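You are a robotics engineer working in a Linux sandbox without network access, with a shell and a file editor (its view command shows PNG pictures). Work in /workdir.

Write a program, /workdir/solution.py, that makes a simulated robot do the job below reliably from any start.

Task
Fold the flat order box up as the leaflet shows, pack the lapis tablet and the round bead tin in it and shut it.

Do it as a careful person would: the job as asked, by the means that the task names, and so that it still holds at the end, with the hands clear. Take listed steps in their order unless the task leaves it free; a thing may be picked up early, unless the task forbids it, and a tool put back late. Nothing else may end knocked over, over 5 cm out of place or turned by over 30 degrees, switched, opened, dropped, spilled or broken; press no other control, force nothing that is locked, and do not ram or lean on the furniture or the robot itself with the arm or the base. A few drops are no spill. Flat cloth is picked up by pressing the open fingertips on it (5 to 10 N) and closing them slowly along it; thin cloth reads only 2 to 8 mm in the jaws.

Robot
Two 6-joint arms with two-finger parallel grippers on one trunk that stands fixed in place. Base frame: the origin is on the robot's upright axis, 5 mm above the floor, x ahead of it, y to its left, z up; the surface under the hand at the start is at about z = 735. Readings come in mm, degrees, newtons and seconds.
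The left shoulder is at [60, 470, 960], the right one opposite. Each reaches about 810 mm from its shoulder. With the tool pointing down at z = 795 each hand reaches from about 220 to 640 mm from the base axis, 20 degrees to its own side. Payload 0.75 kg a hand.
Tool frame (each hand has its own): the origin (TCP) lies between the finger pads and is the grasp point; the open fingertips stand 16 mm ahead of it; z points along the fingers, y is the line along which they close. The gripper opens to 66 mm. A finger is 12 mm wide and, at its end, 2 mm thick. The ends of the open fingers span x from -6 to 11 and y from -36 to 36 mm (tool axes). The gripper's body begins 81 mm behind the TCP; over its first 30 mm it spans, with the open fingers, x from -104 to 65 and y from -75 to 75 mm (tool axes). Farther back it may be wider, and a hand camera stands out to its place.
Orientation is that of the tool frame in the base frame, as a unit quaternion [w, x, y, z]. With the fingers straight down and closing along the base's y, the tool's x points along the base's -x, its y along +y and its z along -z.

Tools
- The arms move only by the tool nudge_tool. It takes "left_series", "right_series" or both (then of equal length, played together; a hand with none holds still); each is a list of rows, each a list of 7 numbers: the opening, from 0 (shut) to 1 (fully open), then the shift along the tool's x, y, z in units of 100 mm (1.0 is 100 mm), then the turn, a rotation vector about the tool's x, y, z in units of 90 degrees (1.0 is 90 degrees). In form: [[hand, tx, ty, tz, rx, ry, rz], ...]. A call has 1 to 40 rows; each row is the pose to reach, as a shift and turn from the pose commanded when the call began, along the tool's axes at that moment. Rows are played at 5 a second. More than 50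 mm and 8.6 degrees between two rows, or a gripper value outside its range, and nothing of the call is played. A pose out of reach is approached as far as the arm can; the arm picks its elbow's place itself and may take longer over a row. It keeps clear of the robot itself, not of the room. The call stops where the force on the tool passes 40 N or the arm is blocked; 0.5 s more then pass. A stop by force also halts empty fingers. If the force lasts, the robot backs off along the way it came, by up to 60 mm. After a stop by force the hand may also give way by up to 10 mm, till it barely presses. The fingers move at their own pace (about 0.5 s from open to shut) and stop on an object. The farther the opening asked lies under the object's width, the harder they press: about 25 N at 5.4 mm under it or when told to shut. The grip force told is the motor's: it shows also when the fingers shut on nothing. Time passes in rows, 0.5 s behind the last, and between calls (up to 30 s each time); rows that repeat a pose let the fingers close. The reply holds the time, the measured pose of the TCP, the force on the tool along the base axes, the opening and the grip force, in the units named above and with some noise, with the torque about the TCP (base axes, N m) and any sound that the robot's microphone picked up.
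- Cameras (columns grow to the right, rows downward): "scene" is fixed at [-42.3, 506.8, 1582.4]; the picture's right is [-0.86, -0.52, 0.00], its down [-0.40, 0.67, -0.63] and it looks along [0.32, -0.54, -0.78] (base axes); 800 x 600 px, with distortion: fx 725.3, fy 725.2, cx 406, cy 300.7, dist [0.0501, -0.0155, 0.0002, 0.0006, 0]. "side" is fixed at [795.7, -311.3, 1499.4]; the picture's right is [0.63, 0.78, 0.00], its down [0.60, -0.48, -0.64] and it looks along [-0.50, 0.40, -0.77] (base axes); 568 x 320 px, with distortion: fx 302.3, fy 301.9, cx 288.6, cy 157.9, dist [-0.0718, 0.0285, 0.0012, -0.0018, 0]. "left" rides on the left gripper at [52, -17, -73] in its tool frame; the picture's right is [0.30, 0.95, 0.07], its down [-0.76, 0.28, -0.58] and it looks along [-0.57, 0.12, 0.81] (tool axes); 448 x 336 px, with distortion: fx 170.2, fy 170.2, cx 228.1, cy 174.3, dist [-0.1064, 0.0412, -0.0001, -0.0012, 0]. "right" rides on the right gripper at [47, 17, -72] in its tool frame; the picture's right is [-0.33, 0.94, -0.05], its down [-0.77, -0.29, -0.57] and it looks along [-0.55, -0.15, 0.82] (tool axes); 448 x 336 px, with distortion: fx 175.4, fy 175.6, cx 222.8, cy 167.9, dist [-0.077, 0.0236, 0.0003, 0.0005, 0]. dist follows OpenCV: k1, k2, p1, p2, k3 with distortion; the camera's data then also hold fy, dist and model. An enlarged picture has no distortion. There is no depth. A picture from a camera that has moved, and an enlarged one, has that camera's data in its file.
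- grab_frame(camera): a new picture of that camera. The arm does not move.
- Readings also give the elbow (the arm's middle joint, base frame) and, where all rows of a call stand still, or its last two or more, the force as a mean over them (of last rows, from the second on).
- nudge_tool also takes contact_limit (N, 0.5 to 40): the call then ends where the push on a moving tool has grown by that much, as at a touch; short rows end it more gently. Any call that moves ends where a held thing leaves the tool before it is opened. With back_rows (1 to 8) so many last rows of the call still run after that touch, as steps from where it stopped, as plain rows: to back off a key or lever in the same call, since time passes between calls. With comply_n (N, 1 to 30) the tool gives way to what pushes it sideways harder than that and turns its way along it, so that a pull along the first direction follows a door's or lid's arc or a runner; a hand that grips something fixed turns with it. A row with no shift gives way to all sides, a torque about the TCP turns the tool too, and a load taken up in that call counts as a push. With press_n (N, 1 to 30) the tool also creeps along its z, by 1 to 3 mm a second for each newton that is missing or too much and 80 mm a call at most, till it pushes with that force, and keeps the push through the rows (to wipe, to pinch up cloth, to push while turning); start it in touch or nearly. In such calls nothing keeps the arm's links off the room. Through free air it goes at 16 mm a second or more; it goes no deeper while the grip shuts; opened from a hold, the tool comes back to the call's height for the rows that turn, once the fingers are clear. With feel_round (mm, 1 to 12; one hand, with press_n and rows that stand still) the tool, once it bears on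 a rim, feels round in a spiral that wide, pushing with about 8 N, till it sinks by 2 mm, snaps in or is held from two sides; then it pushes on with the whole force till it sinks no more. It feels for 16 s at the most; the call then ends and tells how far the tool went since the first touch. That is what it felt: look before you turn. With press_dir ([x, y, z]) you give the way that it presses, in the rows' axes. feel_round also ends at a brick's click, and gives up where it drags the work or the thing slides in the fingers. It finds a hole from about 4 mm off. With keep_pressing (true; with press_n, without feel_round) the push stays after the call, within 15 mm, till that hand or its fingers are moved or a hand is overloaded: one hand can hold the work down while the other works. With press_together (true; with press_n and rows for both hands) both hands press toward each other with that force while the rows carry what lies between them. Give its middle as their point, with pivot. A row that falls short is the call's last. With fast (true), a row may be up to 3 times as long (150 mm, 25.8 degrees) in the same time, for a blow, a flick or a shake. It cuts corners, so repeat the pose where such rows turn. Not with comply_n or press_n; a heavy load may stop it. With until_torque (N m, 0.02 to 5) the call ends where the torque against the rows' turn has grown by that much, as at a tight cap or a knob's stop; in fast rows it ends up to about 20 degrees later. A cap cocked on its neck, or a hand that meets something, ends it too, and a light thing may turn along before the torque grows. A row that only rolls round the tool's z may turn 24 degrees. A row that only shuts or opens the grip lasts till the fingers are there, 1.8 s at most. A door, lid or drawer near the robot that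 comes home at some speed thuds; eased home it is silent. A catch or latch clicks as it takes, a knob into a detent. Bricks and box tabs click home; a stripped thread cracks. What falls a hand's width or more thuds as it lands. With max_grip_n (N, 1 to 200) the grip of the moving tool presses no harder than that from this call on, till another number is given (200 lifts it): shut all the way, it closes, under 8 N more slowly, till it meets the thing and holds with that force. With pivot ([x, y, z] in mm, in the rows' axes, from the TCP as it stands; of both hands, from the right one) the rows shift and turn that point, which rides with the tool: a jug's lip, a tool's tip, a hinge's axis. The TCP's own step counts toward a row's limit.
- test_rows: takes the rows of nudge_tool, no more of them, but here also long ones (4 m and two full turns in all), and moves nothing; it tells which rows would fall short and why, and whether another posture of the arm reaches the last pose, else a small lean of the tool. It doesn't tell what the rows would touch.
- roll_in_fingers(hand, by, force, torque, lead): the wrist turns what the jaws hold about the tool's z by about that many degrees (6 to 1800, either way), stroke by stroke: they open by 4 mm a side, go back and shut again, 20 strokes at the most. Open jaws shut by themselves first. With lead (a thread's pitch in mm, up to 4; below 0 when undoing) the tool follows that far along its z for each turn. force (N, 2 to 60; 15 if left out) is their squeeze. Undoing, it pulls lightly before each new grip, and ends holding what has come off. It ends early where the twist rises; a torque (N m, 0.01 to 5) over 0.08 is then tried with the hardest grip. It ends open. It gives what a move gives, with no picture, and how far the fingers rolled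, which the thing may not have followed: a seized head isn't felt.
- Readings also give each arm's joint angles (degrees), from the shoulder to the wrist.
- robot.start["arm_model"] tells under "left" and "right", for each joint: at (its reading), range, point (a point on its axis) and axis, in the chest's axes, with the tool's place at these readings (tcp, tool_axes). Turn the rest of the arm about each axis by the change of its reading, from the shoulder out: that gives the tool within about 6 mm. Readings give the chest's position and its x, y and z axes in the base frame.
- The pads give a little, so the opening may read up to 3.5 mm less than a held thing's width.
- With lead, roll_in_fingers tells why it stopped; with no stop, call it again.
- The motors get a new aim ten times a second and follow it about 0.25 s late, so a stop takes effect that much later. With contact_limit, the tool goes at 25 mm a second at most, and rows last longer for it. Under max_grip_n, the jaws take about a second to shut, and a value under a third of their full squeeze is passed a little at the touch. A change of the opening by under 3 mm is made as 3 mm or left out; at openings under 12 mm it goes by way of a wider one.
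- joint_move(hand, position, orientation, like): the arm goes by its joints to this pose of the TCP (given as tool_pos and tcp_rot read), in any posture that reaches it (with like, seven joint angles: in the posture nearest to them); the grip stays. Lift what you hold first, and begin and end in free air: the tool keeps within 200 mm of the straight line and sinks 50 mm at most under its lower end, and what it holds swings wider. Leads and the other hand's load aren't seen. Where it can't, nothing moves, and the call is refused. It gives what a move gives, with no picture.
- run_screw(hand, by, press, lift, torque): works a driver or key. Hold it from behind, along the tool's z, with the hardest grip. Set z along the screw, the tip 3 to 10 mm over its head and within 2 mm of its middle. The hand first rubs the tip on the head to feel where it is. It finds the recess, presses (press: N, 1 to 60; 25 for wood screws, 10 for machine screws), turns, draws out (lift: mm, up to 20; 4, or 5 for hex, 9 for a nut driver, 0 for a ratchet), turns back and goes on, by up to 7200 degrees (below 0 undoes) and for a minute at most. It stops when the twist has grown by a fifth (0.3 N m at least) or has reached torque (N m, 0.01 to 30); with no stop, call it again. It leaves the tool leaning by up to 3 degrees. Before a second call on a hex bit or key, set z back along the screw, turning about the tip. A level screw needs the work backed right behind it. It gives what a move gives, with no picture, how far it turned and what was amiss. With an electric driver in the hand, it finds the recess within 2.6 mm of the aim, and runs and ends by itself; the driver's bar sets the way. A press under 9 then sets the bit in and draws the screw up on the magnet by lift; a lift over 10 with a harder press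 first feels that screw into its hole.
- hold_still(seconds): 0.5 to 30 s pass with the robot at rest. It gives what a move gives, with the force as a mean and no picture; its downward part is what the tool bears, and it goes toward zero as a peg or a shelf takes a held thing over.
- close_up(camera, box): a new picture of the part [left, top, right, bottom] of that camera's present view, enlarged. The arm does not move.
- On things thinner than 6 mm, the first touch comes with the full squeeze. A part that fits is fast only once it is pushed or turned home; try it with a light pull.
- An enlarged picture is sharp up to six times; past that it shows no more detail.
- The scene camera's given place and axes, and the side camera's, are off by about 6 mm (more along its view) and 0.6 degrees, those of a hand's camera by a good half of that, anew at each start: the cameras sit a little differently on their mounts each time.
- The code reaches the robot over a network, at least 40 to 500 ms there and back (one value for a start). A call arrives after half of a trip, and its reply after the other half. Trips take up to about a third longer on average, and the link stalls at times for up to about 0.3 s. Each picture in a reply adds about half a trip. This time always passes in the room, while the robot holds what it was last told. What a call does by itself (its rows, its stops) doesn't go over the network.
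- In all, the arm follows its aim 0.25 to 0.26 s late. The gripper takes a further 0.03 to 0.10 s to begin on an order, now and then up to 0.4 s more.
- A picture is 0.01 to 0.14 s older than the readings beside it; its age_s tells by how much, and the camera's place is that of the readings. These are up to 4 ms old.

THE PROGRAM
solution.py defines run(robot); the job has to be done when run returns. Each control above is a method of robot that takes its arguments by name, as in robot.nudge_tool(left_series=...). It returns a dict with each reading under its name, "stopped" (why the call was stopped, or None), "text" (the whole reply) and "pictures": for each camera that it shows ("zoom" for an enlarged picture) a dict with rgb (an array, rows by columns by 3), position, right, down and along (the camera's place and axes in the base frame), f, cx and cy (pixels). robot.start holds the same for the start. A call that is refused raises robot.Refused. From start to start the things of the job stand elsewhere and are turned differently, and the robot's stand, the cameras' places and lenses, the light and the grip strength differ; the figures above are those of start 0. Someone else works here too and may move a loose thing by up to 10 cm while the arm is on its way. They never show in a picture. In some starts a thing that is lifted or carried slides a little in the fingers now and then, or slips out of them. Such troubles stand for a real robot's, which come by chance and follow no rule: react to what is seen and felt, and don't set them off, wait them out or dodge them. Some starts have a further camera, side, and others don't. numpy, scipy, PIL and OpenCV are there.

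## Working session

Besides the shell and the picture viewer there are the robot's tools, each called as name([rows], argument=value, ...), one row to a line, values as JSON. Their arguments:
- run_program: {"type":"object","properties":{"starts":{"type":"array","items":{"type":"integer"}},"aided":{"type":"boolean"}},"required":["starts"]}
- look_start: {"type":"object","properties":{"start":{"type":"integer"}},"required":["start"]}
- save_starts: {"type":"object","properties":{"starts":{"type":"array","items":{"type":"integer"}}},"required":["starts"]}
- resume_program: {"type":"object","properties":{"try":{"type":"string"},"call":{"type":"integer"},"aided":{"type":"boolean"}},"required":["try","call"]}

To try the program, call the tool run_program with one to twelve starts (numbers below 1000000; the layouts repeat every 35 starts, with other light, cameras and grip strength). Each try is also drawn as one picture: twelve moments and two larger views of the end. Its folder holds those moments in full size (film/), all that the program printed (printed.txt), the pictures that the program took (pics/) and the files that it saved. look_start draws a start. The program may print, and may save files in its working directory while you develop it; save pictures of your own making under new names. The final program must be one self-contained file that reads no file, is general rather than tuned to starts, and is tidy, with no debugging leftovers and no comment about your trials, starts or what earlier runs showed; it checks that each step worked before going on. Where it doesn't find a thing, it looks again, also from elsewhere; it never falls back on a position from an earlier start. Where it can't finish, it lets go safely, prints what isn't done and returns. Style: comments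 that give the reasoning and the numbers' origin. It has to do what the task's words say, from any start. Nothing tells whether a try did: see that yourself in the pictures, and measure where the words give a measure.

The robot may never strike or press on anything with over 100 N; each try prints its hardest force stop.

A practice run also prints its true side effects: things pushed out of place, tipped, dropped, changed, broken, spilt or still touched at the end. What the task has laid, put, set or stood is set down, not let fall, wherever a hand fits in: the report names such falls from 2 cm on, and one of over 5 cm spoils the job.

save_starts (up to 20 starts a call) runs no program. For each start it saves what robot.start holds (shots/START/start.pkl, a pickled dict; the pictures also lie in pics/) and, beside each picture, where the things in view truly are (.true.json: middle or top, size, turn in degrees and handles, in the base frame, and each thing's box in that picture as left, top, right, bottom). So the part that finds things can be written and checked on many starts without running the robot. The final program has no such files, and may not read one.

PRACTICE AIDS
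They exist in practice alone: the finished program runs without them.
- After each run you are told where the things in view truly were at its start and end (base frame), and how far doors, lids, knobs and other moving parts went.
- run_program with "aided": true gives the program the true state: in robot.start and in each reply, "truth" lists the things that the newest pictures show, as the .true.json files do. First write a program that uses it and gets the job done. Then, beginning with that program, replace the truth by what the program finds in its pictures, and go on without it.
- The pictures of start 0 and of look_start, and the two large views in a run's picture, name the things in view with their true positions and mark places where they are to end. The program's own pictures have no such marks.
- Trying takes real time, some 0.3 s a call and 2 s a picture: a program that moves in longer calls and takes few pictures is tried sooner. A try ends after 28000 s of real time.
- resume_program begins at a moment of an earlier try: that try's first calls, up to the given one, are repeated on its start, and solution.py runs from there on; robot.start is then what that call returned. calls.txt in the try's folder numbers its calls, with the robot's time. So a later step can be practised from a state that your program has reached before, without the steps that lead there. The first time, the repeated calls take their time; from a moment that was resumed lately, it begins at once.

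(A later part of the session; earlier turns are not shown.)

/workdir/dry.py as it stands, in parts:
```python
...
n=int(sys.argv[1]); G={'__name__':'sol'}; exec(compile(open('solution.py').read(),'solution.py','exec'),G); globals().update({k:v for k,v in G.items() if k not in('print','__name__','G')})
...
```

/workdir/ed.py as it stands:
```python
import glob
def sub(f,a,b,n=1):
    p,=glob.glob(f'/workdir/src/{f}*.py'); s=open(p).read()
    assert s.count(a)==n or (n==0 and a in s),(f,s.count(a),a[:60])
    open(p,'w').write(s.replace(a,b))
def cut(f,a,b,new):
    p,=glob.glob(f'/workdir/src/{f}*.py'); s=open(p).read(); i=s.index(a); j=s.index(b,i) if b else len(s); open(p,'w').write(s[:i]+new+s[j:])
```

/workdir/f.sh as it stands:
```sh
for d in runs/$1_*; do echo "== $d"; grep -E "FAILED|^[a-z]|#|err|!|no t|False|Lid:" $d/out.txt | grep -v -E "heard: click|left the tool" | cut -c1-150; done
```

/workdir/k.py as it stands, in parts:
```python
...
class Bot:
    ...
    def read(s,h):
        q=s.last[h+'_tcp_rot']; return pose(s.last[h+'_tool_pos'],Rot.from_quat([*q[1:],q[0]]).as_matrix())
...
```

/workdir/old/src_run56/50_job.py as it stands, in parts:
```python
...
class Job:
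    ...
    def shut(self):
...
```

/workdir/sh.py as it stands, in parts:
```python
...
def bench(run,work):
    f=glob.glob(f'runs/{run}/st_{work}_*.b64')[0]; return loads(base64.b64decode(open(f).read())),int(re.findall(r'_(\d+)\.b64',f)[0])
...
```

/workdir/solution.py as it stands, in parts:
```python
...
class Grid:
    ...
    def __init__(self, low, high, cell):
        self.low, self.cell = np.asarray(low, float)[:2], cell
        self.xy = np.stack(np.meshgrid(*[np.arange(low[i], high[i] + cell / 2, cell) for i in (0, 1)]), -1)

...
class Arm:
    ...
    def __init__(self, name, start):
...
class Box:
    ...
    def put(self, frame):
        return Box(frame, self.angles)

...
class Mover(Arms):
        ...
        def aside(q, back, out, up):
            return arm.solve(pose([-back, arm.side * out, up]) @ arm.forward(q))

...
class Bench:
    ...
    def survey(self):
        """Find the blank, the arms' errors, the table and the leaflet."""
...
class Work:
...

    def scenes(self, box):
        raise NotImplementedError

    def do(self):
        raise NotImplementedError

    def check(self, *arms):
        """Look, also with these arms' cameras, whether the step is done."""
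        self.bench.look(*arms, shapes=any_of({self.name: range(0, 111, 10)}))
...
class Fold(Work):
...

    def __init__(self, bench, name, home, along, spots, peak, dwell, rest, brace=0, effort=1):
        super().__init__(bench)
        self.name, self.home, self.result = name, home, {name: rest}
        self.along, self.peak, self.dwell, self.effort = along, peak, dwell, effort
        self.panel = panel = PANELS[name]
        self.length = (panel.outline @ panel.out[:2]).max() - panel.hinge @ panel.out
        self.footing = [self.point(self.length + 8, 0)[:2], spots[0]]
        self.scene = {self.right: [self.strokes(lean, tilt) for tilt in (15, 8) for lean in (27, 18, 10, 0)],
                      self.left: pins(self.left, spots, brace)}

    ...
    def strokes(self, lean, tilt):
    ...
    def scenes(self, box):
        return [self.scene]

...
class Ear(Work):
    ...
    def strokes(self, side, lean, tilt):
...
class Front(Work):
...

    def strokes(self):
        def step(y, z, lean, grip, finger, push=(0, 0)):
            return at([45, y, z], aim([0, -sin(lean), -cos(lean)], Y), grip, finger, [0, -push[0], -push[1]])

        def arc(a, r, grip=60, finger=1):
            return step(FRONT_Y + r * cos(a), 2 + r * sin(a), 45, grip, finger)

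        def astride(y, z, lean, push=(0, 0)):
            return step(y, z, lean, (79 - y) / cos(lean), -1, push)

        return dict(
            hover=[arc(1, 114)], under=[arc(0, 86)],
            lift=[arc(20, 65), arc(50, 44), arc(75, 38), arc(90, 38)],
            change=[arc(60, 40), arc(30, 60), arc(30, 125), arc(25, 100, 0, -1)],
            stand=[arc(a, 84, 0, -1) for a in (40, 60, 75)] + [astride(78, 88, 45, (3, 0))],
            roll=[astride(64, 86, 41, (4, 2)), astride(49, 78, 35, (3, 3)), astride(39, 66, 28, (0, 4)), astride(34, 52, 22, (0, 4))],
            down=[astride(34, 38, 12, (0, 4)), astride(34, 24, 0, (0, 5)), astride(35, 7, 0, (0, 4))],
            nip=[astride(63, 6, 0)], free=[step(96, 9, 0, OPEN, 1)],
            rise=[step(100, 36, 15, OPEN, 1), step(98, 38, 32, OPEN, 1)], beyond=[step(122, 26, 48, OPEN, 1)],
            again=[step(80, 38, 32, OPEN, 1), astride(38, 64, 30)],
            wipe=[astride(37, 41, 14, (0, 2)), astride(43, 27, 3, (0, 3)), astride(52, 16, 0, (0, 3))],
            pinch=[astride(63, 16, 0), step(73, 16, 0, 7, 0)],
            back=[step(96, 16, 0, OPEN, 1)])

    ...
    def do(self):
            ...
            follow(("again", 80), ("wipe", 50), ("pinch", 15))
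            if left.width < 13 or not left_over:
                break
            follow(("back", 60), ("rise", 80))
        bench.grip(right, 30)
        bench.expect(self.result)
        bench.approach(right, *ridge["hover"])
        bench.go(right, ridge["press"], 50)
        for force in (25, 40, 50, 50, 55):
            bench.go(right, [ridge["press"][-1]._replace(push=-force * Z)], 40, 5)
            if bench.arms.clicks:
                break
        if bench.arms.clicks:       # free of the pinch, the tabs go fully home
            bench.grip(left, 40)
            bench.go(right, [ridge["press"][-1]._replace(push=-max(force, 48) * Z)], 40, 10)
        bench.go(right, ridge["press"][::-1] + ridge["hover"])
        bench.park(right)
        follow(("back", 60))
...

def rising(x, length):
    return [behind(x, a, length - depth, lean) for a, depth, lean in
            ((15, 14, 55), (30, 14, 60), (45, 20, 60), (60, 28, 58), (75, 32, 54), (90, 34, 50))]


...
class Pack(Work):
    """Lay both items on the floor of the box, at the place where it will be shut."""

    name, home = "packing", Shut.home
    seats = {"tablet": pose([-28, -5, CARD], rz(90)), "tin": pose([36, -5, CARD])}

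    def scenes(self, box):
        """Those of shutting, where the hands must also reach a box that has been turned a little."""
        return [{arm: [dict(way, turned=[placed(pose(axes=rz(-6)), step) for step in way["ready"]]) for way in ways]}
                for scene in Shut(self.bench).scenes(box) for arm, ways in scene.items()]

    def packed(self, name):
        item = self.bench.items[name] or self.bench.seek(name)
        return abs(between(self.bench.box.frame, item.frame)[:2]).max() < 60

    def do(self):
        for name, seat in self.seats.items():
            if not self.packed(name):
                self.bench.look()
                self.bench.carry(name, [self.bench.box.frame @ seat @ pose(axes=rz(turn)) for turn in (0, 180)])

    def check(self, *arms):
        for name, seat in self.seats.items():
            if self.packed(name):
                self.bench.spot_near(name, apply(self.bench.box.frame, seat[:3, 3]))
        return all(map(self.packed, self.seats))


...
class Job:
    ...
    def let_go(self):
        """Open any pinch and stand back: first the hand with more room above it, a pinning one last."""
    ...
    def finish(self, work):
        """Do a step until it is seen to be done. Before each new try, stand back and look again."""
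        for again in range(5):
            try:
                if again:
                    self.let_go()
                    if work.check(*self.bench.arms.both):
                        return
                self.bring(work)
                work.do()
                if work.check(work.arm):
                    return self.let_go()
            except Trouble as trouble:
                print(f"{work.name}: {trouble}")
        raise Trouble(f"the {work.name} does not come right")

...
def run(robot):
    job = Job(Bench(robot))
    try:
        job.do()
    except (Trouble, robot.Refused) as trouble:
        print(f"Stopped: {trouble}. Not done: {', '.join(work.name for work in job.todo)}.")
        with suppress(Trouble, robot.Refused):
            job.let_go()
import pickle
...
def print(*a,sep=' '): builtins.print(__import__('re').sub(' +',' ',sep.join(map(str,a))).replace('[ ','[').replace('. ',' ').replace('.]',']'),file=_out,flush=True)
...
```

```bash
cd /workdir && export OMP_NUM_THREADS=1 OPENBLAS_NUM_THREADS=1 && cat > src/00_header.py <<'E'
"""Fold a flat mailer box, pack the lapis tablet and the bead tin in it, and shut it.

The arms read their own pose some mm and degrees wrong, more than 3 mm card allows. So the flat blank
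first serves as a target by which the arms, the cameras and the table's height are measured. From
then on a model of the box, its place and the angle of each crease, is fitted to the pictures before
and after every move on it, and a step that did not work is done again.

One hand always holds the card while the other folds it. Both reach only a small part of the table
together, so the box is brought there, after any item in the way has been put aside.

Units are mm, degrees and newtons. The box's measures come from pictures of it; the strokes follow
from them and from the fingers' shape, and the forces from what the card needs to bend or to stay put.
"""
E
python3 - <<'E'
from ed import *
sub('70','''    except (Trouble, robot.Refused) as trouble:
        print(f"Stopped''','''    except Exception as trouble:        # whatever it is, the hands must not be left bearing on anything
        print(f"Stopped''')
sub('70','''        with suppress(Trouble, robot.Refused):
            job.let_go()''','''        with suppress(Trouble):
            job.let_go()
    else:
        print("The box is folded, packed and shut.")''')
sub('70','''                    return self.let_go()
            except''','''                    return self.let_go()
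                print(f"{work.name}: not in place yet")
            except''')
sub('70','''    def do(self):
        self.bench.survey()''','''    def do(self):
        self.bench.survey()''')
sub('60','''    def strokes(self):
        def step(y, z, lean''','''    def strokes(self):
        """The lower finger stands the wall up. The upper one then follows the inner wall's edge round
        its two creases, while the lower one backs the outer wall, whose face is at y = 79."""
        def step(y, z, lean''')
sub('60','''    def scenes(self, box):
        raise NotImplementedError

    def do(self):
        raise NotImplementedError
''','''    def scenes(self, box):
        """What the hands need room for, with the box like this."""
        raise NotImplementedError

    def do(self):
        """Carry the step out, from whatever shape the box was last seen in."""
        raise NotImplementedError
''')
sub('60','''        for force in (25, 40, 50, 50, 55):
''','''        for force in (25, 40, 50, 50, 55):      # 15 to 33 N on the ridge, no more than it takes to click
''')
sub('60','''def rising(x, length):
''','''def rising(x, length):
    """Raise the lid from under its edge, `length` from the crease. It sags, so the finger goes deeper."""
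''')
sub('60','''    def __init__(self, bench, name, home, along, spots, peak, dwell, rest, brace=0, effort=1):
''','''    def __init__(self, bench, name, home, along, spots, peak, dwell, rest, brace=0, effort=1):
        """The finger works `along` so far up the crease and the pin stands on one of the `spots`.
        Bent to `peak` for `dwell` seconds, the panel springs back to `rest`."""
''')
sub('60','''    seats = {"tablet"''','''    # Side by side, 13 mm apart, and 12 mm or more from where the wings and the flap come down.
    seats = {"tablet"''')
E
cat > fin.sh <<'E'
python3 - <<'P'
import glob,re
s=open('src/00_header.py').read()+'\n\n\n'.join(open(f).read().strip('\n') for f in sorted(glob.glob('src/[1-9]*.py')))+'\n'
open('solution.py','w').write(s)
P
E
cat dry.py | head -30; bash fin.sh; wc solution.py; python3 -m pyflakes solution.py 2>&1 | head; awk 'length>130' solution.py | wc -l; grep -n -i -E "start [0-9]|trial|earlier|debug|open\(|pickle" solution.py
```

```text
# dry run of solution.py with drawn pictures: catches python errors
import sys,numpy as np,cv2,fake,geo,time
n=int(sys.argv[1]); G={'__name__':'sol'}; exec(compile(open('solution.py').read(),'solution.py','exec'),G); globals().update({k:v for k,v in G.items() if k not in('print','__name__','G')})
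SAG[:]=0;PLAY[:]=0;PLAY_PER_NM[:]=0
T=geo.truth(n); c,R,th=geo.frame(T); W=dict(box=Box(pose(c-1.5*Z,R)),held=None); z=c[2]-1.5
IT={k:pose([*T[t]['centre'][:2],z],rz(T[t]['yaw'])) for k,t in(('tablet','lapis tablet'),('tin','round bead tin'))}
know=Bench.know
def k2(b,box):
    know(b,box)
    if sys._getframe(1).f_code.co_name not in('look','measure','adopt_calibration'): W['box']=box
Bench.know=k2
rk=Bench.draw_near
def r2(b,i): rk(b,i); IT[i.name][:2,3]+=75*unit((b.left.shoulder-i.frame[:3,3])[:2]); b.items[i.name]=None
Bench.draw_near=r2
class F(fake.Fake):
    def nudge_tool(s,**k):
        r=fake.Fake.nudge_tool(s,**k); tip=s.getp('left')@TIP; w=k['left_series'][-1][0]*66 if 'left_series' in k else None
        if W['held']: IT[W['held'][0]]=tip@W['held'][1]
        if w is not None:
            W['held']=None
            for m,Fm in IT.items():
                if norm((Fm-tip)[:3,3])<12 and 25<w<ITEMS[m][1]: W['held']=m,inv(tip)@Fm; r['left_grip_width']=ITEMS[m][1]-1
        return r
    def grab_frame(s,camera,box=None):
        p=dict(s.start['pictures'][camera]); P=told_pose(p); H,Wd=p['rgb'].shape[:2]
        if camera in s.arms: P=s.getp(camera)@s.mount[camera]; p.update(position=P[:3,3],right=P[:3,0],down=P[:3,1],along=P[:3,2])
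        if box: k=min(640/(box[2]-box[0]),640/(box[3]-box[1])); p.update(f=p['f']*k,fy=p['f']*k,cx=(p['cx']-box[0])*k,cy=(p['cy']-box[1])*k,dist=None); Wd,H=int((box[2]-box[0])*k),int((box[3]-box[1])*k)
        p['rgb']=im=np.full((H,Wd,3),120,np.uint8); v=View(Camera('x',p,None),p,None,None)
        def poly(q,col):
            q=np.vstack([np.linspace(a,b,12) for a,b in zip(q,np.roll(q,-1,0))]); cv2.fillPoly(im,[np.int32(v.pixels(q)*16)],col,cv2.LINE_AA,4)
  2136  13108 105290 solution.py
python3.13: No module named pyflakes
6
```

```bash
cd /workdir && export OMP_NUM_THREADS=1 OPENBLAS_NUM_THREADS=1 && python3 - <<'E'
import ast,re
s=open('solution.py').read(); t=ast.parse(s)
names=[n.name for n in ast.walk(t) if isinstance(n,(ast.FunctionDef,ast.ClassDef))]+[x.id for n in t.body if isinstance(n,ast.Assign) for x in ast.walk(n.targets[0]) if isinstance(x,ast.Name)]+[a.asname or a.name for n in t.body if isinstance(n,(ast.Import,ast.ImportFrom)) for a in n.names]
print('unused',[n for n in set(names) if len(re.findall(r'\b'+n+r'\b',s))<2])
E
: > out.txt; python3 dry.py 7 2>&1 | tail -4 | cut -c1-300; rm -rf old/src_run78; cp -r src old/src_run78
```

```text
unused []
The box is folded, packed and shut.
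pictures 231
```

run_program(starts=[20,21,22,23,24,25,26,27,28,29])

```text
start 20: the program ran to its end; ended at 1116 s after 676 calls; force stops 0; side effects: none; picture: runs/078_start20/film.png
truly, at the start (base frame, mm): flat order box middle [403.0, -224.0, 733.0], turned -171.0 degrees; lapis tablet middle [509.0, 36.0, 740.0], turned -33.0 degrees; flat order box inside top [403.0, -226.0, 734.0], turned -171.0 degrees; round bead tin middle [397.0, 24.0, 740.0], turned -175.0 degrees; flat order box back wall middle [418.0, -324.0, 733.0], turned to -0.0 degrees (shut 90.0, open 0.0); flat order box right back ear middle [314.0, -339.0, 733.0], turned to 0.0 degrees (shut 90.0, open 0.0); flat order box left back ear middle [522.0, -307.0, 733.0], turned to 0.0 degrees (shut 90.0, open 0.0); flat order box lid middle [433.0, -418.0, 733.0], turned to 0.0 degrees (shut 90.0, open 0.0); flat order box right side middle [299.0, -240.0, 733.0], turned to -0.0 degrees (shut 90.0, open 0.0); flat order box left side middle [507.0, -208.0, 733.0], turned to -0.0 degrees (shut 90.0, open 0.0); flat order box right lid wing middle [339.0, -436.0, 733.0], turned to 0.0 degrees (shut 90.0, open 0.0); flat order box left lid wing middle [527.0, -407.0, 733.0], turned to 0.0 degrees (shut 90.0, open 0.0); flat order box front wall middle [388.0, -125.0, 733.0], turned to -0.0 degrees (shut 90.0, open 0.0); flat order box wall top middle [384.0, -98.0, 733.0], turned to -0.0 degrees (shut 90.0, open 0.0); flat order box right front ear middle [283.0, -139.0, 733.0], turned to -0.0 degrees (shut 90.0, open 0.0); flat order box lid flap middle [446.0, -508.0, 733.0], turned to 0.0 degrees (shut 90.0, open 0.0)
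truly, at the end (base frame, mm): flat order box middle [353.0, 97.0, 733.0], turned -169.0 degrees; lapis tablet middle [326.0, 87.0, 743.0], turned -79.0 degrees; flat order box inside top [354.0, 95.0, 734.0], turned -169.0 degrees; round bead tin middle [391.0, 96.0, 743.0], turned 135.0 degrees; flat order box wall top middle [339.0, 169.0, 781.0], turned to 90.4 degrees (shut 90.0, open 0.0); flat order box front wall middle [339.0, 173.0, 757.0], turned to 89.4 degrees (shut 90.0, open 0.0); flat order box inner wall middle [340.0, 166.0, 757.0], turned to 88.8 degrees (shut 90.0, open 0.0); flat order box left front ear middle [391.0, 179.0, 757.0], turned to 89.6 degrees (shut 90.0, open 0.0); flat order box lid flap middle [341.0, 162.0, 756.0], turned to 88.6 degrees (shut 90.0, open 0.0); flat order box right front ear middle [288.0, 159.0, 757.0], turned to 89.6 degrees (shut 90.0, open 0.0); flat order box lid middle [354.0, 93.0, 778.0], turned to 91.7 degrees (shut 90.0, open 0.0); flat order box left lid wing middle [430.0, 110.0, 759.0], turned to 87.8 degrees (shut 90.0, open 0.0); flat order box left side middle [433.0, 113.0, 757.0], turned to 89.5 degrees (shut 90.0, open 0.0); flat order box right lid wing middle [277.0, 80.0, 759.0], turned to 87.8 degrees (shut 90.0, open 0.0); flat order box right side middle [273.0, 82.0, 757.0], turned to 89.5 degrees (shut 90.0, open 0.0); flat order box left back ear middle [421.0, 38.0, 757.0], turned to 94.0 degrees (shut 90.0, open 0.0)
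truly, parts that move: flat order box back wall turns from 90 (shut) to 0 (open) degrees: -0 at the start, -1.2 to 90.7 on the way, 90.5 at the end; flat order box right back ear turns from 90 (shut) to 0 (open) degrees: 0 at the start, -10 to 167.4 on the way, 94 at the end; flat order box left back ear turns from 90 (shut) to 0 (open) degrees: 0 at the start, -11.2 to 172 on the way, 94 at the end; flat order box lid turns from 90 (shut) to 0 (open) degrees: 0 at the start, -3.2 to 91.7 on the way, 91.7 at the end; flat order box right side turns from 90 (shut) to 0 (open) degrees: -0 at the start, -0 to 139.3 on the way, 89.5 at the end; flat order box left side turns from 90 (shut) to 0 (open) degrees: -0 at the start, -0 to 139.9 on the way, 89.5 at the end; flat order box right lid wing turns from 90 (shut) to 0 (open) degrees: 0 at the start, 0 to 103.2 on the way, 87.8 at the end; flat order box left lid wing turns from 90 (shut) to 0 (open) degrees: 0 at the start, 0 to 104.8 on the way, 87.8 at the end
The box is folded, packed and shut.

start 21: the program ran to its end; ended at 1239 s after 812 calls; force stops 0; side effects: none; picture: runs/078_start21/film.png
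truly, at the start (base frame, mm): flat order box middle [426.0, -161.0, 749.0], turned -169.0 degrees; lapis tablet middle [359.0, 92.0, 756.0], turned 180.0 degrees; flat order box inside top [426.0, -163.0, 751.0], turned -169.0 degrees; round bead tin middle [609.0, -50.0, 757.0], turned -17.0 degrees; flat order box right back ear middle [341.0, -279.0, 749.0], turned to 0.0 degrees (shut 90.0, open 0.0); flat order box right side middle [322.0, -181.0, 749.0], turned to -0.0 degrees (shut 90.0, open 0.0); flat order box back wall middle [445.0, -260.0, 749.0], turned to -0.0 degrees (shut 90.0, open 0.0); flat order box right lid wing middle [369.0, -375.0, 749.0], turned to 0.0 degrees (shut 90.0, open 0.0); flat order box inner wall middle [397.0, -9.0, 749.0], turned to 0.0 degrees (shut 90.0, open 0.0); flat order box right front ear middle [303.0, -80.0, 749.0], turned to -0.0 degrees (shut 90.0, open 0.0); flat order box lid middle [462.0, -354.0, 749.0], turned to 0.0 degrees (shut 90.0, open 0.0); flat order box wall top middle [402.0, -35.0, 749.0], turned to -0.0 degrees (shut 90.0, open 0.0); flat order box front wall middle [407.0, -62.0, 749.0], turned to -0.0 degrees (shut 90.0, open 0.0); flat order box left back ear middle [548.0, -240.0, 749.0], turned to 0.0 degrees (shut 90.0, open 0.0); flat order box left side middle [530.0, -142.0, 749.0], turned to -0.0 degrees (shut 90.0, open 0.0); flat order box left front ear middle [511.0, -41.0, 749.0], turned to -0.0 degrees (shut 90.0, open 0.0)
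truly, at the end (base frame, mm): flat order box middle [367.0, 98.0, 749.0], turned -176.0 degrees; lapis tablet middle [336.0, 94.0, 759.0], turned 94.0 degrees; flat order box inside top [367.0, 96.0, 751.0], turned -176.0 degrees; round bead tin middle [422.0, 82.0, 760.0], turned 72.0 degrees; flat order box lid flap middle [363.0, 162.0, 810.0], turned to 96.1 degrees (shut 90.0, open 0.0); flat order box wall top middle [362.0, 171.0, 797.0], turned to 93.7 degrees (shut 90.0, open 0.0); flat order box front wall middle [362.0, 174.0, 773.0], turned to 89.4 degrees (shut 90.0, open 0.0); flat order box right front ear middle [310.0, 168.0, 773.0], turned to 89.6 degrees (shut 90.0, open 0.0); flat order box inner wall middle [362.0, 167.0, 773.0], turned to 85.4 degrees (shut 90.0, open 0.0); flat order box left front ear middle [415.0, 174.0, 773.0], turned to 89.6 degrees (shut 90.0, open 0.0); flat order box lid middle [367.0, 90.0, 813.0], turned to 77.4 degrees (shut 90.0, open 0.0); flat order box right lid wing middle [289.0, 93.0, 796.0], turned to 87.6 degrees (shut 90.0, open 0.0); flat order box right side middle [285.0, 92.0, 773.0], turned to 89.6 degrees (shut 90.0, open 0.0); flat order box left lid wing middle [445.0, 102.0, 796.0], turned to 87.6 degrees (shut 90.0, open 0.0); flat order box left side middle [448.0, 103.0, 773.0], turned to 89.6 degrees (shut 90.0, open 0.0); flat order box right back ear middle [317.0, 23.0, 773.0], turned to 94.8 degrees (shut 90.0, open 0.0)
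truly, parts that move: flat order box right back ear turns from 90 (shut) to 0 (open) degrees: 0 at the start, -8 to 172 on the way, 94.8 at the end; flat order box right side turns from 90 (shut) to 0 (open) degrees: -0 at the start, -0 to 138.4 on the way, 89.6 at the end; flat order box back wall turns from 90 (shut) to 0 (open) degrees: -0 at the start, -1.2 to 90.9 on the way, 88.8 at the end; flat order box right lid wing turns from 90 (shut) to 0 (open) degrees: 0 at the start, 0 to 97.3 on the way, 87.6 at the end; flat order box inner wall turns from 90 (shut) to 0 (open) degrees: 0 at the start, 0 to 109 on the way, 85.4 at the end; flat order box right front ear turns from 90 (shut) to 0 (open) degrees: -0 at the start, -8 to 164.4 on the way, 89.6 at the end; flat order box lid turns from 90 (shut) to 0 (open) degrees: 0 at the start, -3.2 to 79 on the way, 77.4 at the end; flat order box wall top turns from 90 (shut) to 0 (open) degrees: -0 at the start, -0 to 97.6 on the way, 93.7 at the end
near wing: not in place yet
packing: the right hand has no way through
lid: the box has moved
lid: not in place yet
lid: not in place yet
lid: not in place yet
lid: not in place yet
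Stopped: the lid does not come right. Not done: lid.

start 22: the program ran to its end; ended at 298 s after 216 calls; force stops 0; side effects: none; picture: runs/078_start22/film.png
truly, at the start (base frame, mm): flat order box middle [358.0, -9.0, 732.0], turned -162.0 degrees; lapis tablet middle [365.0, 224.0, 739.0], turned 65.0 degrees; flat order box inside top [358.0, -11.0, 733.0], turned -162.0 degrees; round bead tin middle [536.0, 193.0, 740.0], turned 164.0 degrees; flat order box right side middle [257.0, -42.0, 732.0], turned to -0.0 degrees (shut 90.0, open 0.0); flat order box right back ear middle [289.0, -137.0, 732.0], turned to 0.0 degrees (shut 90.0, open 0.0); flat order box back wall middle [389.0, -105.0, 732.0], turned to -0.0 degrees (shut 90.0, open 0.0); flat order box right front ear middle [225.0, 55.0, 732.0], turned to -0.0 degrees (shut 90.0, open 0.0); flat order box front wall middle [326.0, 86.0, 732.0], turned to -0.0 degrees (shut 90.0, open 0.0); flat order box left front ear middle [426.0, 121.0, 732.0], turned to -0.0 degrees (shut 90.0, open 0.0); flat order box right lid wing middle [329.0, -228.0, 732.0], turned to 0.0 degrees (shut 90.0, open 0.0); flat order box wall top middle [318.0, 112.0, 732.0], turned to -0.0 degrees (shut 90.0, open 0.0); flat order box lid middle [419.0, -196.0, 732.0], turned to 0.0 degrees (shut 90.0, open 0.0); flat order box left side middle [458.0, 24.0, 732.0], turned to -0.0 degrees (shut 90.0, open 0.0); flat order box inner wall middle [309.0, 138.0, 732.0], turned to 0.0 degrees (shut 90.0, open 0.0); flat order box left back ear middle [489.0, -72.0, 732.0], turned to 0.0 degrees (shut 90.0, open 0.0)
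truly, at the end (base frame, mm): flat order box middle [315.0, -38.0, 732.0], turned -161.0 degrees; lapis tablet middle [305.0, 319.0, 739.0], turned 1.0 degrees; flat order box inside top [315.0, -40.0, 734.0], turned -161.0 degrees; round bead tin middle [410.0, 318.0, 740.0], turned 134.0 degrees; flat order box right lid wing middle [289.0, -258.0, 732.0], turned to 0.0 degrees (shut 90.0, open 0.0); flat order box lid flap middle [407.0, -310.0, 732.0], turned to 0.0 degrees (shut 90.0, open 0.0); flat order box lid middle [378.0, -224.0, 732.0], turned to 0.0 degrees (shut 90.0, open 0.0); flat order box right back ear middle [247.0, -167.0, 732.0], turned to 0.0 degrees (shut 90.0, open 0.0); flat order box left lid wing middle [469.0, -196.0, 732.0], turned to 0.0 degrees (shut 90.0, open 0.0); flat order box back wall middle [347.0, -134.0, 732.0], turned to -0.0 degrees (shut 90.0, open 0.0); flat order box inner wall middle [264.0, 109.0, 732.0], turned to -0.0 degrees (shut 90.0, open 0.0); flat order box left front ear middle [381.0, 93.0, 732.0], turned to 0.0 degrees (shut 90.0, open 0.0); flat order box wall top middle [273.0, 83.0, 732.0], turned to -0.0 degrees (shut 90.0, open 0.0); flat order box left back ear middle [447.0, -99.0, 732.0], turned to 0.0 degrees (shut 90.0, open 0.0); flat order box right side middle [214.0, -72.0, 732.0], turned to 0.0 degrees (shut 90.0, open 0.0); flat order box front wall middle [282.0, 57.0, 732.0], turned to 0.1 degrees (shut 90.0, open 0.0)
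truly, parts that move: flat order box right side turns from 90 (shut) to 0 (open) degrees: -0 at the start, -0 to -0 on the way, 0 at the end; flat order box right back ear turns from 90 (shut) to 0 (open) degrees: 0 at the start, 0 to 0 on the way, 0 at the end; flat order box back wall turns from 90 (shut) to 0 (open) degrees: -0 at the start, -0 to -0 on the way, -0 at the end; flat order box right front ear turns from 90 (shut) to 0 (open) degrees: -0 at the start, -0 to 0.1 on the way, 0.1 at the end; flat order box front wall turns from 90 (shut) to 0 (open) degrees: -0 at the start, -0 to 0.1 on the way, 0.1 at the end; flat order box left front ear turns from 90 (shut) to 0 (open) degrees: -0 at the start, -0 to -0 on the way, 0 at the end; flat order box right lid wing turns from 90 (shut) to 0 (open) degrees: 0 at the start, 0 to 0 on the way, 0 at the end; flat order box wall top turns from 90 (shut) to 0 (open) degrees: -0 at the start, -0 to -0 on the way, -0 at the end
far side: not in place yet
far side: a hand was stopped
far side: a hand was stopped
far side: a hand was stopped
far side: a hand was stopped
Stopped: the far side does not come right. Not done: far side, near side, near back ear, far back ear, near front ear, far front ear, front wall, back wall, far wing, near wing, flap, packing, lid.

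start 23: the program ran to its end; ended at 810 s after 592 calls; force stops 0; side effects: none; picture: runs/078_start23/film.png
truly, at the start (base frame, mm): flat order box middle [401.0, -142.0, 747.0], turned 163.0 degrees; lapis tablet middle [406.0, 233.0, 754.0], turned -161.0 degrees; flat order box inside top [400.0, -144.0, 748.0], turned 163.0 degrees; round bead tin middle [300.0, 158.0, 754.0], turned 167.0 degrees; flat order box right side middle [300.0, -111.0, 747.0], turned to -0.0 degrees (shut 90.0, open 0.0); flat order box right back ear middle [270.0, -206.0, 747.0], turned to 0.0 degrees (shut 90.0, open 0.0); flat order box back wall middle [371.0, -238.0, 747.0], turned to -0.0 degrees (shut 90.0, open 0.0); flat order box right front ear middle [330.0, -13.0, 747.0], turned to -0.0 degrees (shut 90.0, open 0.0); flat order box inner wall middle [447.0, 6.0, 747.0], turned to 0.0 degrees (shut 90.0, open 0.0); flat order box front wall middle [431.0, -46.0, 747.0], turned to -0.0 degrees (shut 90.0, open 0.0); flat order box wall top middle [439.0, -20.0, 747.0], turned to -0.0 degrees (shut 90.0, open 0.0); flat order box left side middle [501.0, -174.0, 747.0], turned to -0.0 degrees (shut 90.0, open 0.0); flat order box right lid wing middle [250.0, -304.0, 747.0], turned to 0.0 degrees (shut 90.0, open 0.0); flat order box left back ear middle [471.0, -269.0, 747.0], turned to 0.0 degrees (shut 90.0, open 0.0); flat order box lid middle [342.0, -329.0, 747.0], turned to -0.0 degrees (shut 90.0, open 0.0); flat order box left front ear middle [532.0, -76.0, 747.0], turned to -0.0 degrees (shut 90.0, open 0.0)
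truly, at the end (base frame, mm): flat order box middle [354.0, 94.0, 747.0], turned -170.0 degrees; flat order box inside top [355.0, 92.0, 748.0], turned -170.0 degrees; round bead tin middle [391.0, 96.0, 757.0], turned 178.0 degrees; flat order box wall top middle [342.0, 166.0, 795.0], turned to 93.6 degrees (shut 90.0, open 0.0); flat order box front wall middle [341.0, 169.0, 771.0], turned to 89.4 degrees (shut 90.0, open 0.0); flat order box inner wall middle [342.0, 162.0, 771.0], turned to 85.6 degrees (shut 90.0, open 0.0); flat order box lid flap middle [343.0, 159.0, 769.0], turned to 88.2 degrees (shut 90.0, open 0.0); flat order box lid middle [355.0, 89.0, 792.0], turned to 92.1 degrees (shut 90.0, open 0.0); flat order box left lid wing middle [431.0, 105.0, 773.0], turned to 87.8 degrees (shut 90.0, open 0.0); flat order box left side middle [435.0, 108.0, 771.0], turned to 89.6 degrees (shut 90.0, open 0.0); flat order box right lid wing middle [278.0, 78.0, 773.0], turned to 87.8 degrees (shut 90.0, open 0.0); flat order box right side middle [274.0, 79.0, 771.0], turned to 89.6 degrees (shut 90.0, open 0.0); flat order box back wall middle [368.0, 19.0, 771.0], turned to 90.6 degrees (shut 90.0, open 0.0); flat order box right back ear middle [313.0, 14.0, 771.0], turned to 93.4 degrees (shut 90.0, open 0.0)
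truly, parts that move: flat order box right side turns from 90 (shut) to 0 (open) degrees: -0 at the start, -0 to 139.9 on the way, 89.6 at the end; flat order box right back ear turns from 90 (shut) to 0 (open) degrees: 0 at the start, -11.1 to 172 on the way, 93.4 at the end; flat order box back wall turns from 90 (shut) to 0 (open) degrees: -0 at the start, -1.2 to 90.6 on the way, 90.6 at the end; flat order box right front ear turns from 90 (shut) to 0 (open) degrees: -0 at the start, -11.1 to 164.3 on the way, 89.6 at the end; flat order box inner wall turns from 90 (shut) to 0 (open) degrees: 0 at the start, 0 to 107.8 on the way, 85.6 at the end; flat order box front wall turns from 90 (shut) to 0 (open) degrees: -0 at the start, -0 to 90.5 on the way, 89.4 at the end; flat order box wall top turns from 90 (shut) to 0 (open) degrees: -0 at the start, -0 to 97.3 on the way, 93.6 at the end; flat order box left side turns from 90 (shut) to 0 (open) degrees: -0 at the start, -0 to 141.2 on the way, 89.6 at the end
The box is folded, packed and shut.

start 24: the program ran to its end; ended at 886 s after 644 calls; force stops 0; side effects: none; picture: runs/078_start24/film.png
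truly, at the start (base frame, mm): flat order box middle [369.0, -187.0, 748.0], turned -176.0 degrees; lapis tablet middle [511.0, 165.0, 755.0], turned 74.0 degrees; flat order box inside top [369.0, -188.0, 749.0], turned -176.0 degrees; round bead tin middle [286.0, 100.0, 755.0], turned 127.0 degrees; flat order box back wall middle [376.0, -287.0, 748.0], turned to -0.0 degrees (shut 90.0, open 0.0); flat order box right side middle [263.0, -195.0, 748.0], turned to -0.0 degrees (shut 90.0, open 0.0); flat order box left side middle [474.0, -179.0, 748.0], turned to -0.0 degrees (shut 90.0, open 0.0); flat order box front wall middle [361.0, -86.0, 748.0], turned to -0.0 degrees (shut 90.0, open 0.0); flat order box right back ear middle [271.0, -294.0, 748.0], turned to 0.0 degrees (shut 90.0, open 0.0); flat order box inner wall middle [357.0, -32.0, 748.0], turned to 0.0 degrees (shut 90.0, open 0.0); flat order box left back ear middle [481.0, -279.0, 748.0], turned to 0.0 degrees (shut 90.0, open 0.0); flat order box wall top middle [359.0, -59.0, 748.0], turned to -0.0 degrees (shut 90.0, open 0.0); flat order box right front ear middle [256.0, -92.0, 748.0], turned to -0.0 degrees (shut 90.0, open 0.0); flat order box left front ear middle [466.0, -77.0, 748.0], turned to -0.0 degrees (shut 90.0, open 0.0); flat order box lid middle [383.0, -382.0, 748.0], turned to 0.0 degrees (shut 90.0, open 0.0); flat order box right lid wing middle [289.0, -393.0, 748.0], turned to 0.0 degrees (shut 90.0, open 0.0)
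truly, at the end (base frame, mm): flat order box middle [363.0, 93.0, 748.0], turned -172.0 degrees; lapis tablet middle [336.0, 83.0, 758.0], turned -82.0 degrees; flat order box inside top [364.0, 91.0, 749.0], turned -172.0 degrees; round bead tin middle [398.0, 91.0, 758.0], turned 136.0 degrees; flat order box wall top middle [353.0, 166.0, 796.0], turned to 93.7 degrees (shut 90.0, open 0.0); flat order box front wall middle [352.0, 169.0, 772.0], turned to 89.4 degrees (shut 90.0, open 0.0); flat order box inner wall middle [353.0, 162.0, 772.0], turned to 85.5 degrees (shut 90.0, open 0.0); flat order box right front ear middle [301.0, 158.0, 772.0], turned to 89.6 degrees (shut 90.0, open 0.0); flat order box lid flap middle [354.0, 159.0, 770.0], turned to 88.2 degrees (shut 90.0, open 0.0); flat order box left front ear middle [404.0, 173.0, 772.0], turned to 89.6 degrees (shut 90.0, open 0.0); flat order box lid middle [364.0, 88.0, 792.0], turned to 92.1 degrees (shut 90.0, open 0.0); flat order box right lid wing middle [287.0, 79.0, 774.0], turned to 87.8 degrees (shut 90.0, open 0.0); flat order box right side middle [283.0, 81.0, 772.0], turned to 89.7 degrees (shut 90.0, open 0.0); flat order box left lid wing middle [440.0, 102.0, 774.0], turned to 87.8 degrees (shut 90.0, open 0.0); flat order box left side middle [444.0, 105.0, 772.0], turned to 89.6 degrees (shut 90.0, open 0.0); flat order box right back ear middle [319.0, 15.0, 772.0], turned to 95.9 degrees (shut 90.0, open 0.0)
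truly, parts that move: flat order box back wall turns from 90 (shut) to 0 (open) degrees: -0 at the start, -1.3 to 90.7 on the way, 90.6 at the end; flat order box right side turns from 90 (shut) to 0 (open) degrees: -0 at the start, -0 to 140.4 on the way, 89.7 at the end; flat order box left side turns from 90 (shut) to 0 (open) degrees: -0 at the start, -0 to 138.5 on the way, 89.6 at the end; flat order box front wall turns from 90 (shut) to 0 (open) degrees: -0 at the start, -0 to 90.5 on the way, 89.4 at the end; flat order box right back ear turns from 90 (shut) to 0 (open) degrees: 0 at the start, -12.3 to 172 on the way, 95.9 at the end; flat order box inner wall turns from 90 (shut) to 0 (open) degrees: 0 at the start, 0 to 108.8 on the way, 85.5 at the end; flat order box left back ear turns from 90 (shut) to 0 (open) degrees: 0 at the start, -8.3 to 172 on the way, 93.9 at the end; flat order box wall top turns from 90 (shut) to 0 (open) degrees: -0 at the start, -0.1 to 97.6 on the way, 93.7 at the end
The box is folded, packed and shut.

start 25: the program ran to its end; ended at 1366 s after 831 calls; force stops 0; side effects: none; picture: runs/078_start25/film.png
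truly, at the start (base frame, mm): flat order box middle [416.0, -186.0, 747.0], turned -176.0 degrees; lapis tablet middle [444.0, 88.0, 753.0], turned 42.0 degrees; flat order box inside top [416.0, -188.0, 748.0], turned -176.0 degrees; round bead tin middle [317.0, 10.0, 755.0], turned -66.0 degrees; flat order box back wall middle [423.0, -287.0, 747.0], turned to -0.0 degrees (shut 90.0, open 0.0); flat order box lid middle [430.0, -382.0, 747.0], turned to 0.0 degrees (shut 90.0, open 0.0); flat order box left back ear middle [528.0, -279.0, 747.0], turned to 0.0 degrees (shut 90.0, open 0.0); flat order box left lid wing middle [525.0, -378.0, 747.0], turned to 0.0 degrees (shut 90.0, open 0.0); flat order box right lid wing middle [335.0, -392.0, 747.0], turned to 0.0 degrees (shut 90.0, open 0.0); flat order box right back ear middle [318.0, -294.0, 747.0], turned to 0.0 degrees (shut 90.0, open 0.0); flat order box inner wall middle [405.0, -32.0, 747.0], turned to 0.0 degrees (shut 90.0, open 0.0); flat order box lid flap middle [437.0, -473.0, 747.0], turned to 0.0 degrees (shut 90.0, open 0.0); flat order box wall top middle [406.0, -59.0, 747.0], turned to -0.0 degrees (shut 90.0, open 0.0); flat order box left side middle [521.0, -179.0, 747.0], turned to -0.0 degrees (shut 90.0, open 0.0); flat order box right side middle [310.0, -194.0, 747.0], turned to -0.0 degrees (shut 90.0, open 0.0); flat order box right front ear middle [303.0, -92.0, 747.0], turned to -0.0 degrees (shut 90.0, open 0.0)
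truly, at the end (base frame, mm): flat order box middle [364.0, 79.0, 747.0], turned -178.0 degrees; lapis tablet middle [332.0, 71.0, 756.0], turned -90.0 degrees; flat order box inside top [365.0, 77.0, 748.0], turned -178.0 degrees; flat order box wall top middle [362.0, 152.0, 795.0], turned to 93.5 degrees (shut 90.0, open 0.0); flat order box front wall middle [362.0, 156.0, 771.0], turned to 89.4 degrees (shut 90.0, open 0.0); flat order box right front ear middle [309.0, 150.0, 771.0], turned to 89.6 degrees (shut 90.0, open 0.0); flat order box inner wall middle [362.0, 148.0, 771.0], turned to 85.6 degrees (shut 90.0, open 0.0); flat order box lid flap middle [362.0, 145.0, 769.0], turned to 88.3 degrees (shut 90.0, open 0.0); flat order box left front ear middle [414.0, 154.0, 771.0], turned to 89.6 degrees (shut 90.0, open 0.0); flat order box lid middle [365.0, 74.0, 791.0], turned to 92.0 degrees (shut 90.0, open 0.0); flat order box right side middle [283.0, 76.0, 771.0], turned to 89.6 degrees (shut 90.0, open 0.0); flat order box right lid wing middle [287.0, 74.0, 773.0], turned to 87.8 degrees (shut 90.0, open 0.0); flat order box left lid wing middle [442.0, 79.0, 773.0], turned to 87.8 degrees (shut 90.0, open 0.0); flat order box left side middle [446.0, 82.0, 771.0], turned to 89.7 degrees (shut 90.0, open 0.0); flat order box right back ear middle [312.0, 6.0, 771.0], turned to 94.3 degrees (shut 90.0, open 0.0); flat order box back wall middle [367.0, 3.0, 771.0], turned to 90.6 degrees (shut 90.0, open 0.0)
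truly, parts that move: flat order box back wall turns from 90 (shut) to 0 (open) degrees: -0 at the start, -1 to 90.7 on the way, 90.6 at the end; flat order box lid turns from 90 (shut) to 0 (open) degrees: 0 at the start, -3.2 to 92 on the way, 92 at the end; flat order box left back ear turns from 90 (shut) to 0 (open) degrees: 0 at the start, -1.4 to 172 on the way, 94.7 at the end; flat order box left lid wing turns from 90 (shut) to 0 (open) degrees: 0 at the start, 0 to 105.3 on the way, 87.8 at the end; flat order box right lid wing turns from 90 (shut) to 0 (open) degrees: 0 at the start, 0 to 107.7 on the way, 87.8 at the end; flat order box right back ear turns from 90 (shut) to 0 (open) degrees: 0 at the start, -10.2 to 169.2 on the way, 94.3 at the end; flat order box inner wall turns from 90 (shut) to 0 (open) degrees: 0 at the start, 0 to 107.7 on the way, 85.6 at the end; flat order box lid flap turns from 90 (shut) to 0 (open) degrees: 0 at the start, 0 to 150.4 on the way, 88.3 at the end
near wing: not in place yet
near wing: not in place yet
near wing: not in place yet
near wing: not in place yet
The box is folded, packed and shut.

start 26: the program ran to its end; ended at 980 s after 677 calls; force stops 0; side effects: none; picture: runs/078_start26/film.png
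truly, at the start (base frame, mm): flat order box middle [424.0, -235.0, 735.0], turned 144.0 degrees; lapis tablet middle [570.0, 107.0, 742.0], turned 92.0 degrees; flat order box inside top [423.0, -236.0, 736.0], turned 144.0 degrees; round bead tin middle [452.0, -8.0, 743.0], turned 62.0 degrees; flat order box right front ear middle [400.0, -89.0, 735.0], turned to -0.0 degrees (shut 90.0, open 0.0); flat order box back wall middle [364.0, -316.0, 735.0], turned to -0.0 degrees (shut 90.0, open 0.0); flat order box left side middle [509.0, -297.0, 735.0], turned to -0.0 degrees (shut 90.0, open 0.0); flat order box left back ear middle [449.0, -378.0, 735.0], turned to 0.0 degrees (shut 90.0, open 0.0); flat order box right side middle [339.0, -172.0, 735.0], turned to 0.0 degrees (shut 90.0, open 0.0); flat order box inner wall middle [516.0, -110.0, 735.0], turned to 0.0 degrees (shut 90.0, open 0.0); flat order box front wall middle [484.0, -153.0, 735.0], turned to -0.0 degrees (shut 90.0, open 0.0); flat order box right back ear middle [279.0, -253.0, 735.0], turned to 0.0 degrees (shut 90.0, open 0.0); flat order box wall top middle [500.0, -131.0, 735.0], turned to -0.0 degrees (shut 90.0, open 0.0); flat order box lid middle [307.0, -393.0, 735.0], turned to 0.0 degrees (shut 90.0, open 0.0); flat order box left front ear middle [569.0, -215.0, 735.0], turned to -0.0 degrees (shut 90.0, open 0.0); flat order box left lid wing middle [382.0, -451.0, 735.0], turned to 0.0 degrees (shut 90.0, open 0.0)
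truly, at the end (base frame, mm): flat order box middle [361.0, 89.0, 735.0], turned -170.0 degrees; lapis tablet middle [335.0, 81.0, 745.0], turned -79.0 degrees; flat order box inside top [362.0, 88.0, 736.0], turned -170.0 degrees; round bead tin middle [398.0, 89.0, 746.0], turned -77.0 degrees; flat order box wall top middle [348.0, 162.0, 783.0], turned to 91.2 degrees (shut 90.0, open 0.0); flat order box front wall middle [348.0, 165.0, 759.0], turned to 89.4 degrees (shut 90.0, open 0.0); flat order box inner wall middle [349.0, 158.0, 759.0], turned to 87.9 degrees (shut 90.0, open 0.0); flat order box lid flap middle [350.0, 155.0, 760.0], turned to 89.5 degrees (shut 90.0, open 0.0); flat order box right front ear middle [297.0, 152.0, 759.0], turned to 89.6 degrees (shut 90.0, open 0.0); flat order box left front ear middle [400.0, 171.0, 759.0], turned to 89.6 degrees (shut 90.0, open 0.0); flat order box lid middle [362.0, 85.0, 782.0], turned to 90.8 degrees (shut 90.0, open 0.0); flat order box right lid wing middle [285.0, 74.0, 763.0], turned to 87.7 degrees (shut 90.0, open 0.0); flat order box left lid wing middle [438.0, 101.0, 763.0], turned to 87.7 degrees (shut 90.0, open 0.0); flat order box right side middle [281.0, 75.0, 759.0], turned to 89.3 degrees (shut 90.0, open 0.0); flat order box left side middle [442.0, 104.0, 759.0], turned to 89.4 degrees (shut 90.0, open 0.0); flat order box left back ear middle [428.0, 29.0, 759.0], turned to 95.6 degrees (shut 90.0, open 0.0)
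truly, parts that move: flat order box right front ear turns from 90 (shut) to 0 (open) degrees: -0 at the start, -8.5 to 164.4 on the way, 89.6 at the end; flat order box back wall turns from 90 (shut) to 0 (open) degrees: -0 at the start, -1.1 to 90.7 on the way, 90.4 at the end; flat order box left side turns from 90 (shut) to 0 (open) degrees: -0 at the start, -0 to 142.2 on the way, 89.4 at the end; flat order box left back ear turns from 90 (shut) to 0 (open) degrees: 0 at the start, -17.1 to 172 on the way, 95.6 at the end; flat order box right side turns from 90 (shut) to 0 (open) degrees: 0 at the start, 0 to 138.6 on the way, 89.3 at the end; flat order box inner wall turns from 90 (shut) to 0 (open) degrees: 0 at the start, 0 to 108.2 on the way, 87.9 at the end; flat order box front wall turns from 90 (shut) to 0 (open) degrees: -0 at the start, -0 to 90.5 on the way, 89.4 at the end; flat order box right back ear turns from 90 (shut) to 0 (open) degrees: 0 at the start, -8.5 to 172 on the way, 93.3 at the end
near wing: not in place yet
The box is folded, packed and shut.

start 27: the program ran to its end; ended at 1145 s after 729 calls; force stops 0; side effects: none; picture: runs/078_start27/film.png
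truly, at the start (base frame, mm): flat order box middle [403.0, -72.0, 733.0], turned -171.0 degrees; lapis tablet middle [545.0, 80.0, 741.0], turned -161.0 degrees; flat order box inside top [403.0, -74.0, 735.0], turned -171.0 degrees; round bead tin middle [345.0, 215.0, 740.0], turned 78.0 degrees; flat order box right back ear middle [315.0, -188.0, 733.0], turned to 0.0 degrees (shut 90.0, open 0.0); flat order box right side middle [299.0, -89.0, 733.0], turned to 0.0 degrees (shut 90.0, open 0.0); flat order box back wall middle [419.0, -172.0, 733.0], turned to -0.0 degrees (shut 90.0, open 0.0); flat order box inner wall middle [378.0, 81.0, 733.0], turned to 0.0 degrees (shut 90.0, open 0.0); flat order box wall top middle [382.0, 54.0, 733.0], turned to -0.0 degrees (shut 90.0, open 0.0); flat order box right lid wing middle [341.0, -284.0, 733.0], turned to 0.0 degrees (shut 90.0, open 0.0); flat order box front wall middle [387.0, 27.0, 733.0], turned to -0.0 degrees (shut 90.0, open 0.0); flat order box right front ear middle [282.0, 12.0, 733.0], turned to -0.0 degrees (shut 90.0, open 0.0); flat order box lid middle [435.0, -266.0, 733.0], turned to 0.0 degrees (shut 90.0, open 0.0); flat order box left back ear middle [523.0, -154.0, 733.0], turned to 0.0 degrees (shut 90.0, open 0.0); flat order box left side middle [507.0, -55.0, 733.0], turned to -0.0 degrees (shut 90.0, open 0.0); flat order box left front ear middle [491.0, 46.0, 733.0], turned to -0.0 degrees (shut 90.0, open 0.0)
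truly, at the end (base frame, mm): flat order box middle [378.0, 84.0, 733.0], turned -172.0 degrees; lapis tablet middle [350.0, 75.0, 744.0], turned -80.0 degrees; flat order box inside top [378.0, 82.0, 735.0], turned -172.0 degrees; round bead tin middle [417.0, 83.0, 743.0], turned 86.0 degrees; flat order box wall top middle [368.0, 157.0, 781.0], turned to 92.2 degrees (shut 90.0, open 0.0); flat order box front wall middle [367.0, 160.0, 757.0], turned to 89.4 degrees (shut 90.0, open 0.0); flat order box right front ear middle [316.0, 150.0, 757.0], turned to 89.6 degrees (shut 90.0, open 0.0); flat order box inner wall middle [368.0, 153.0, 757.0], turned to 87.0 degrees (shut 90.0, open 0.0); flat order box lid flap middle [369.0, 150.0, 755.0], turned to 88.1 degrees (shut 90.0, open 0.0); flat order box left front ear middle [420.0, 164.0, 757.0], turned to 89.6 degrees (shut 90.0, open 0.0); flat order box lid middle [378.0, 79.0, 778.0], turned to 92.2 degrees (shut 90.0, open 0.0); flat order box right side middle [297.0, 73.0, 757.0], turned to 89.7 degrees (shut 90.0, open 0.0); flat order box right lid wing middle [301.0, 71.0, 759.0], turned to 87.8 degrees (shut 90.0, open 0.0); flat order box left lid wing middle [455.0, 92.0, 759.0], turned to 87.8 degrees (shut 90.0, open 0.0); flat order box left side middle [459.0, 95.0, 757.0], turned to 89.6 degrees (shut 90.0, open 0.0); flat order box right back ear middle [333.0, 6.0, 757.0], turned to 94.7 degrees (shut 90.0, open 0.0)
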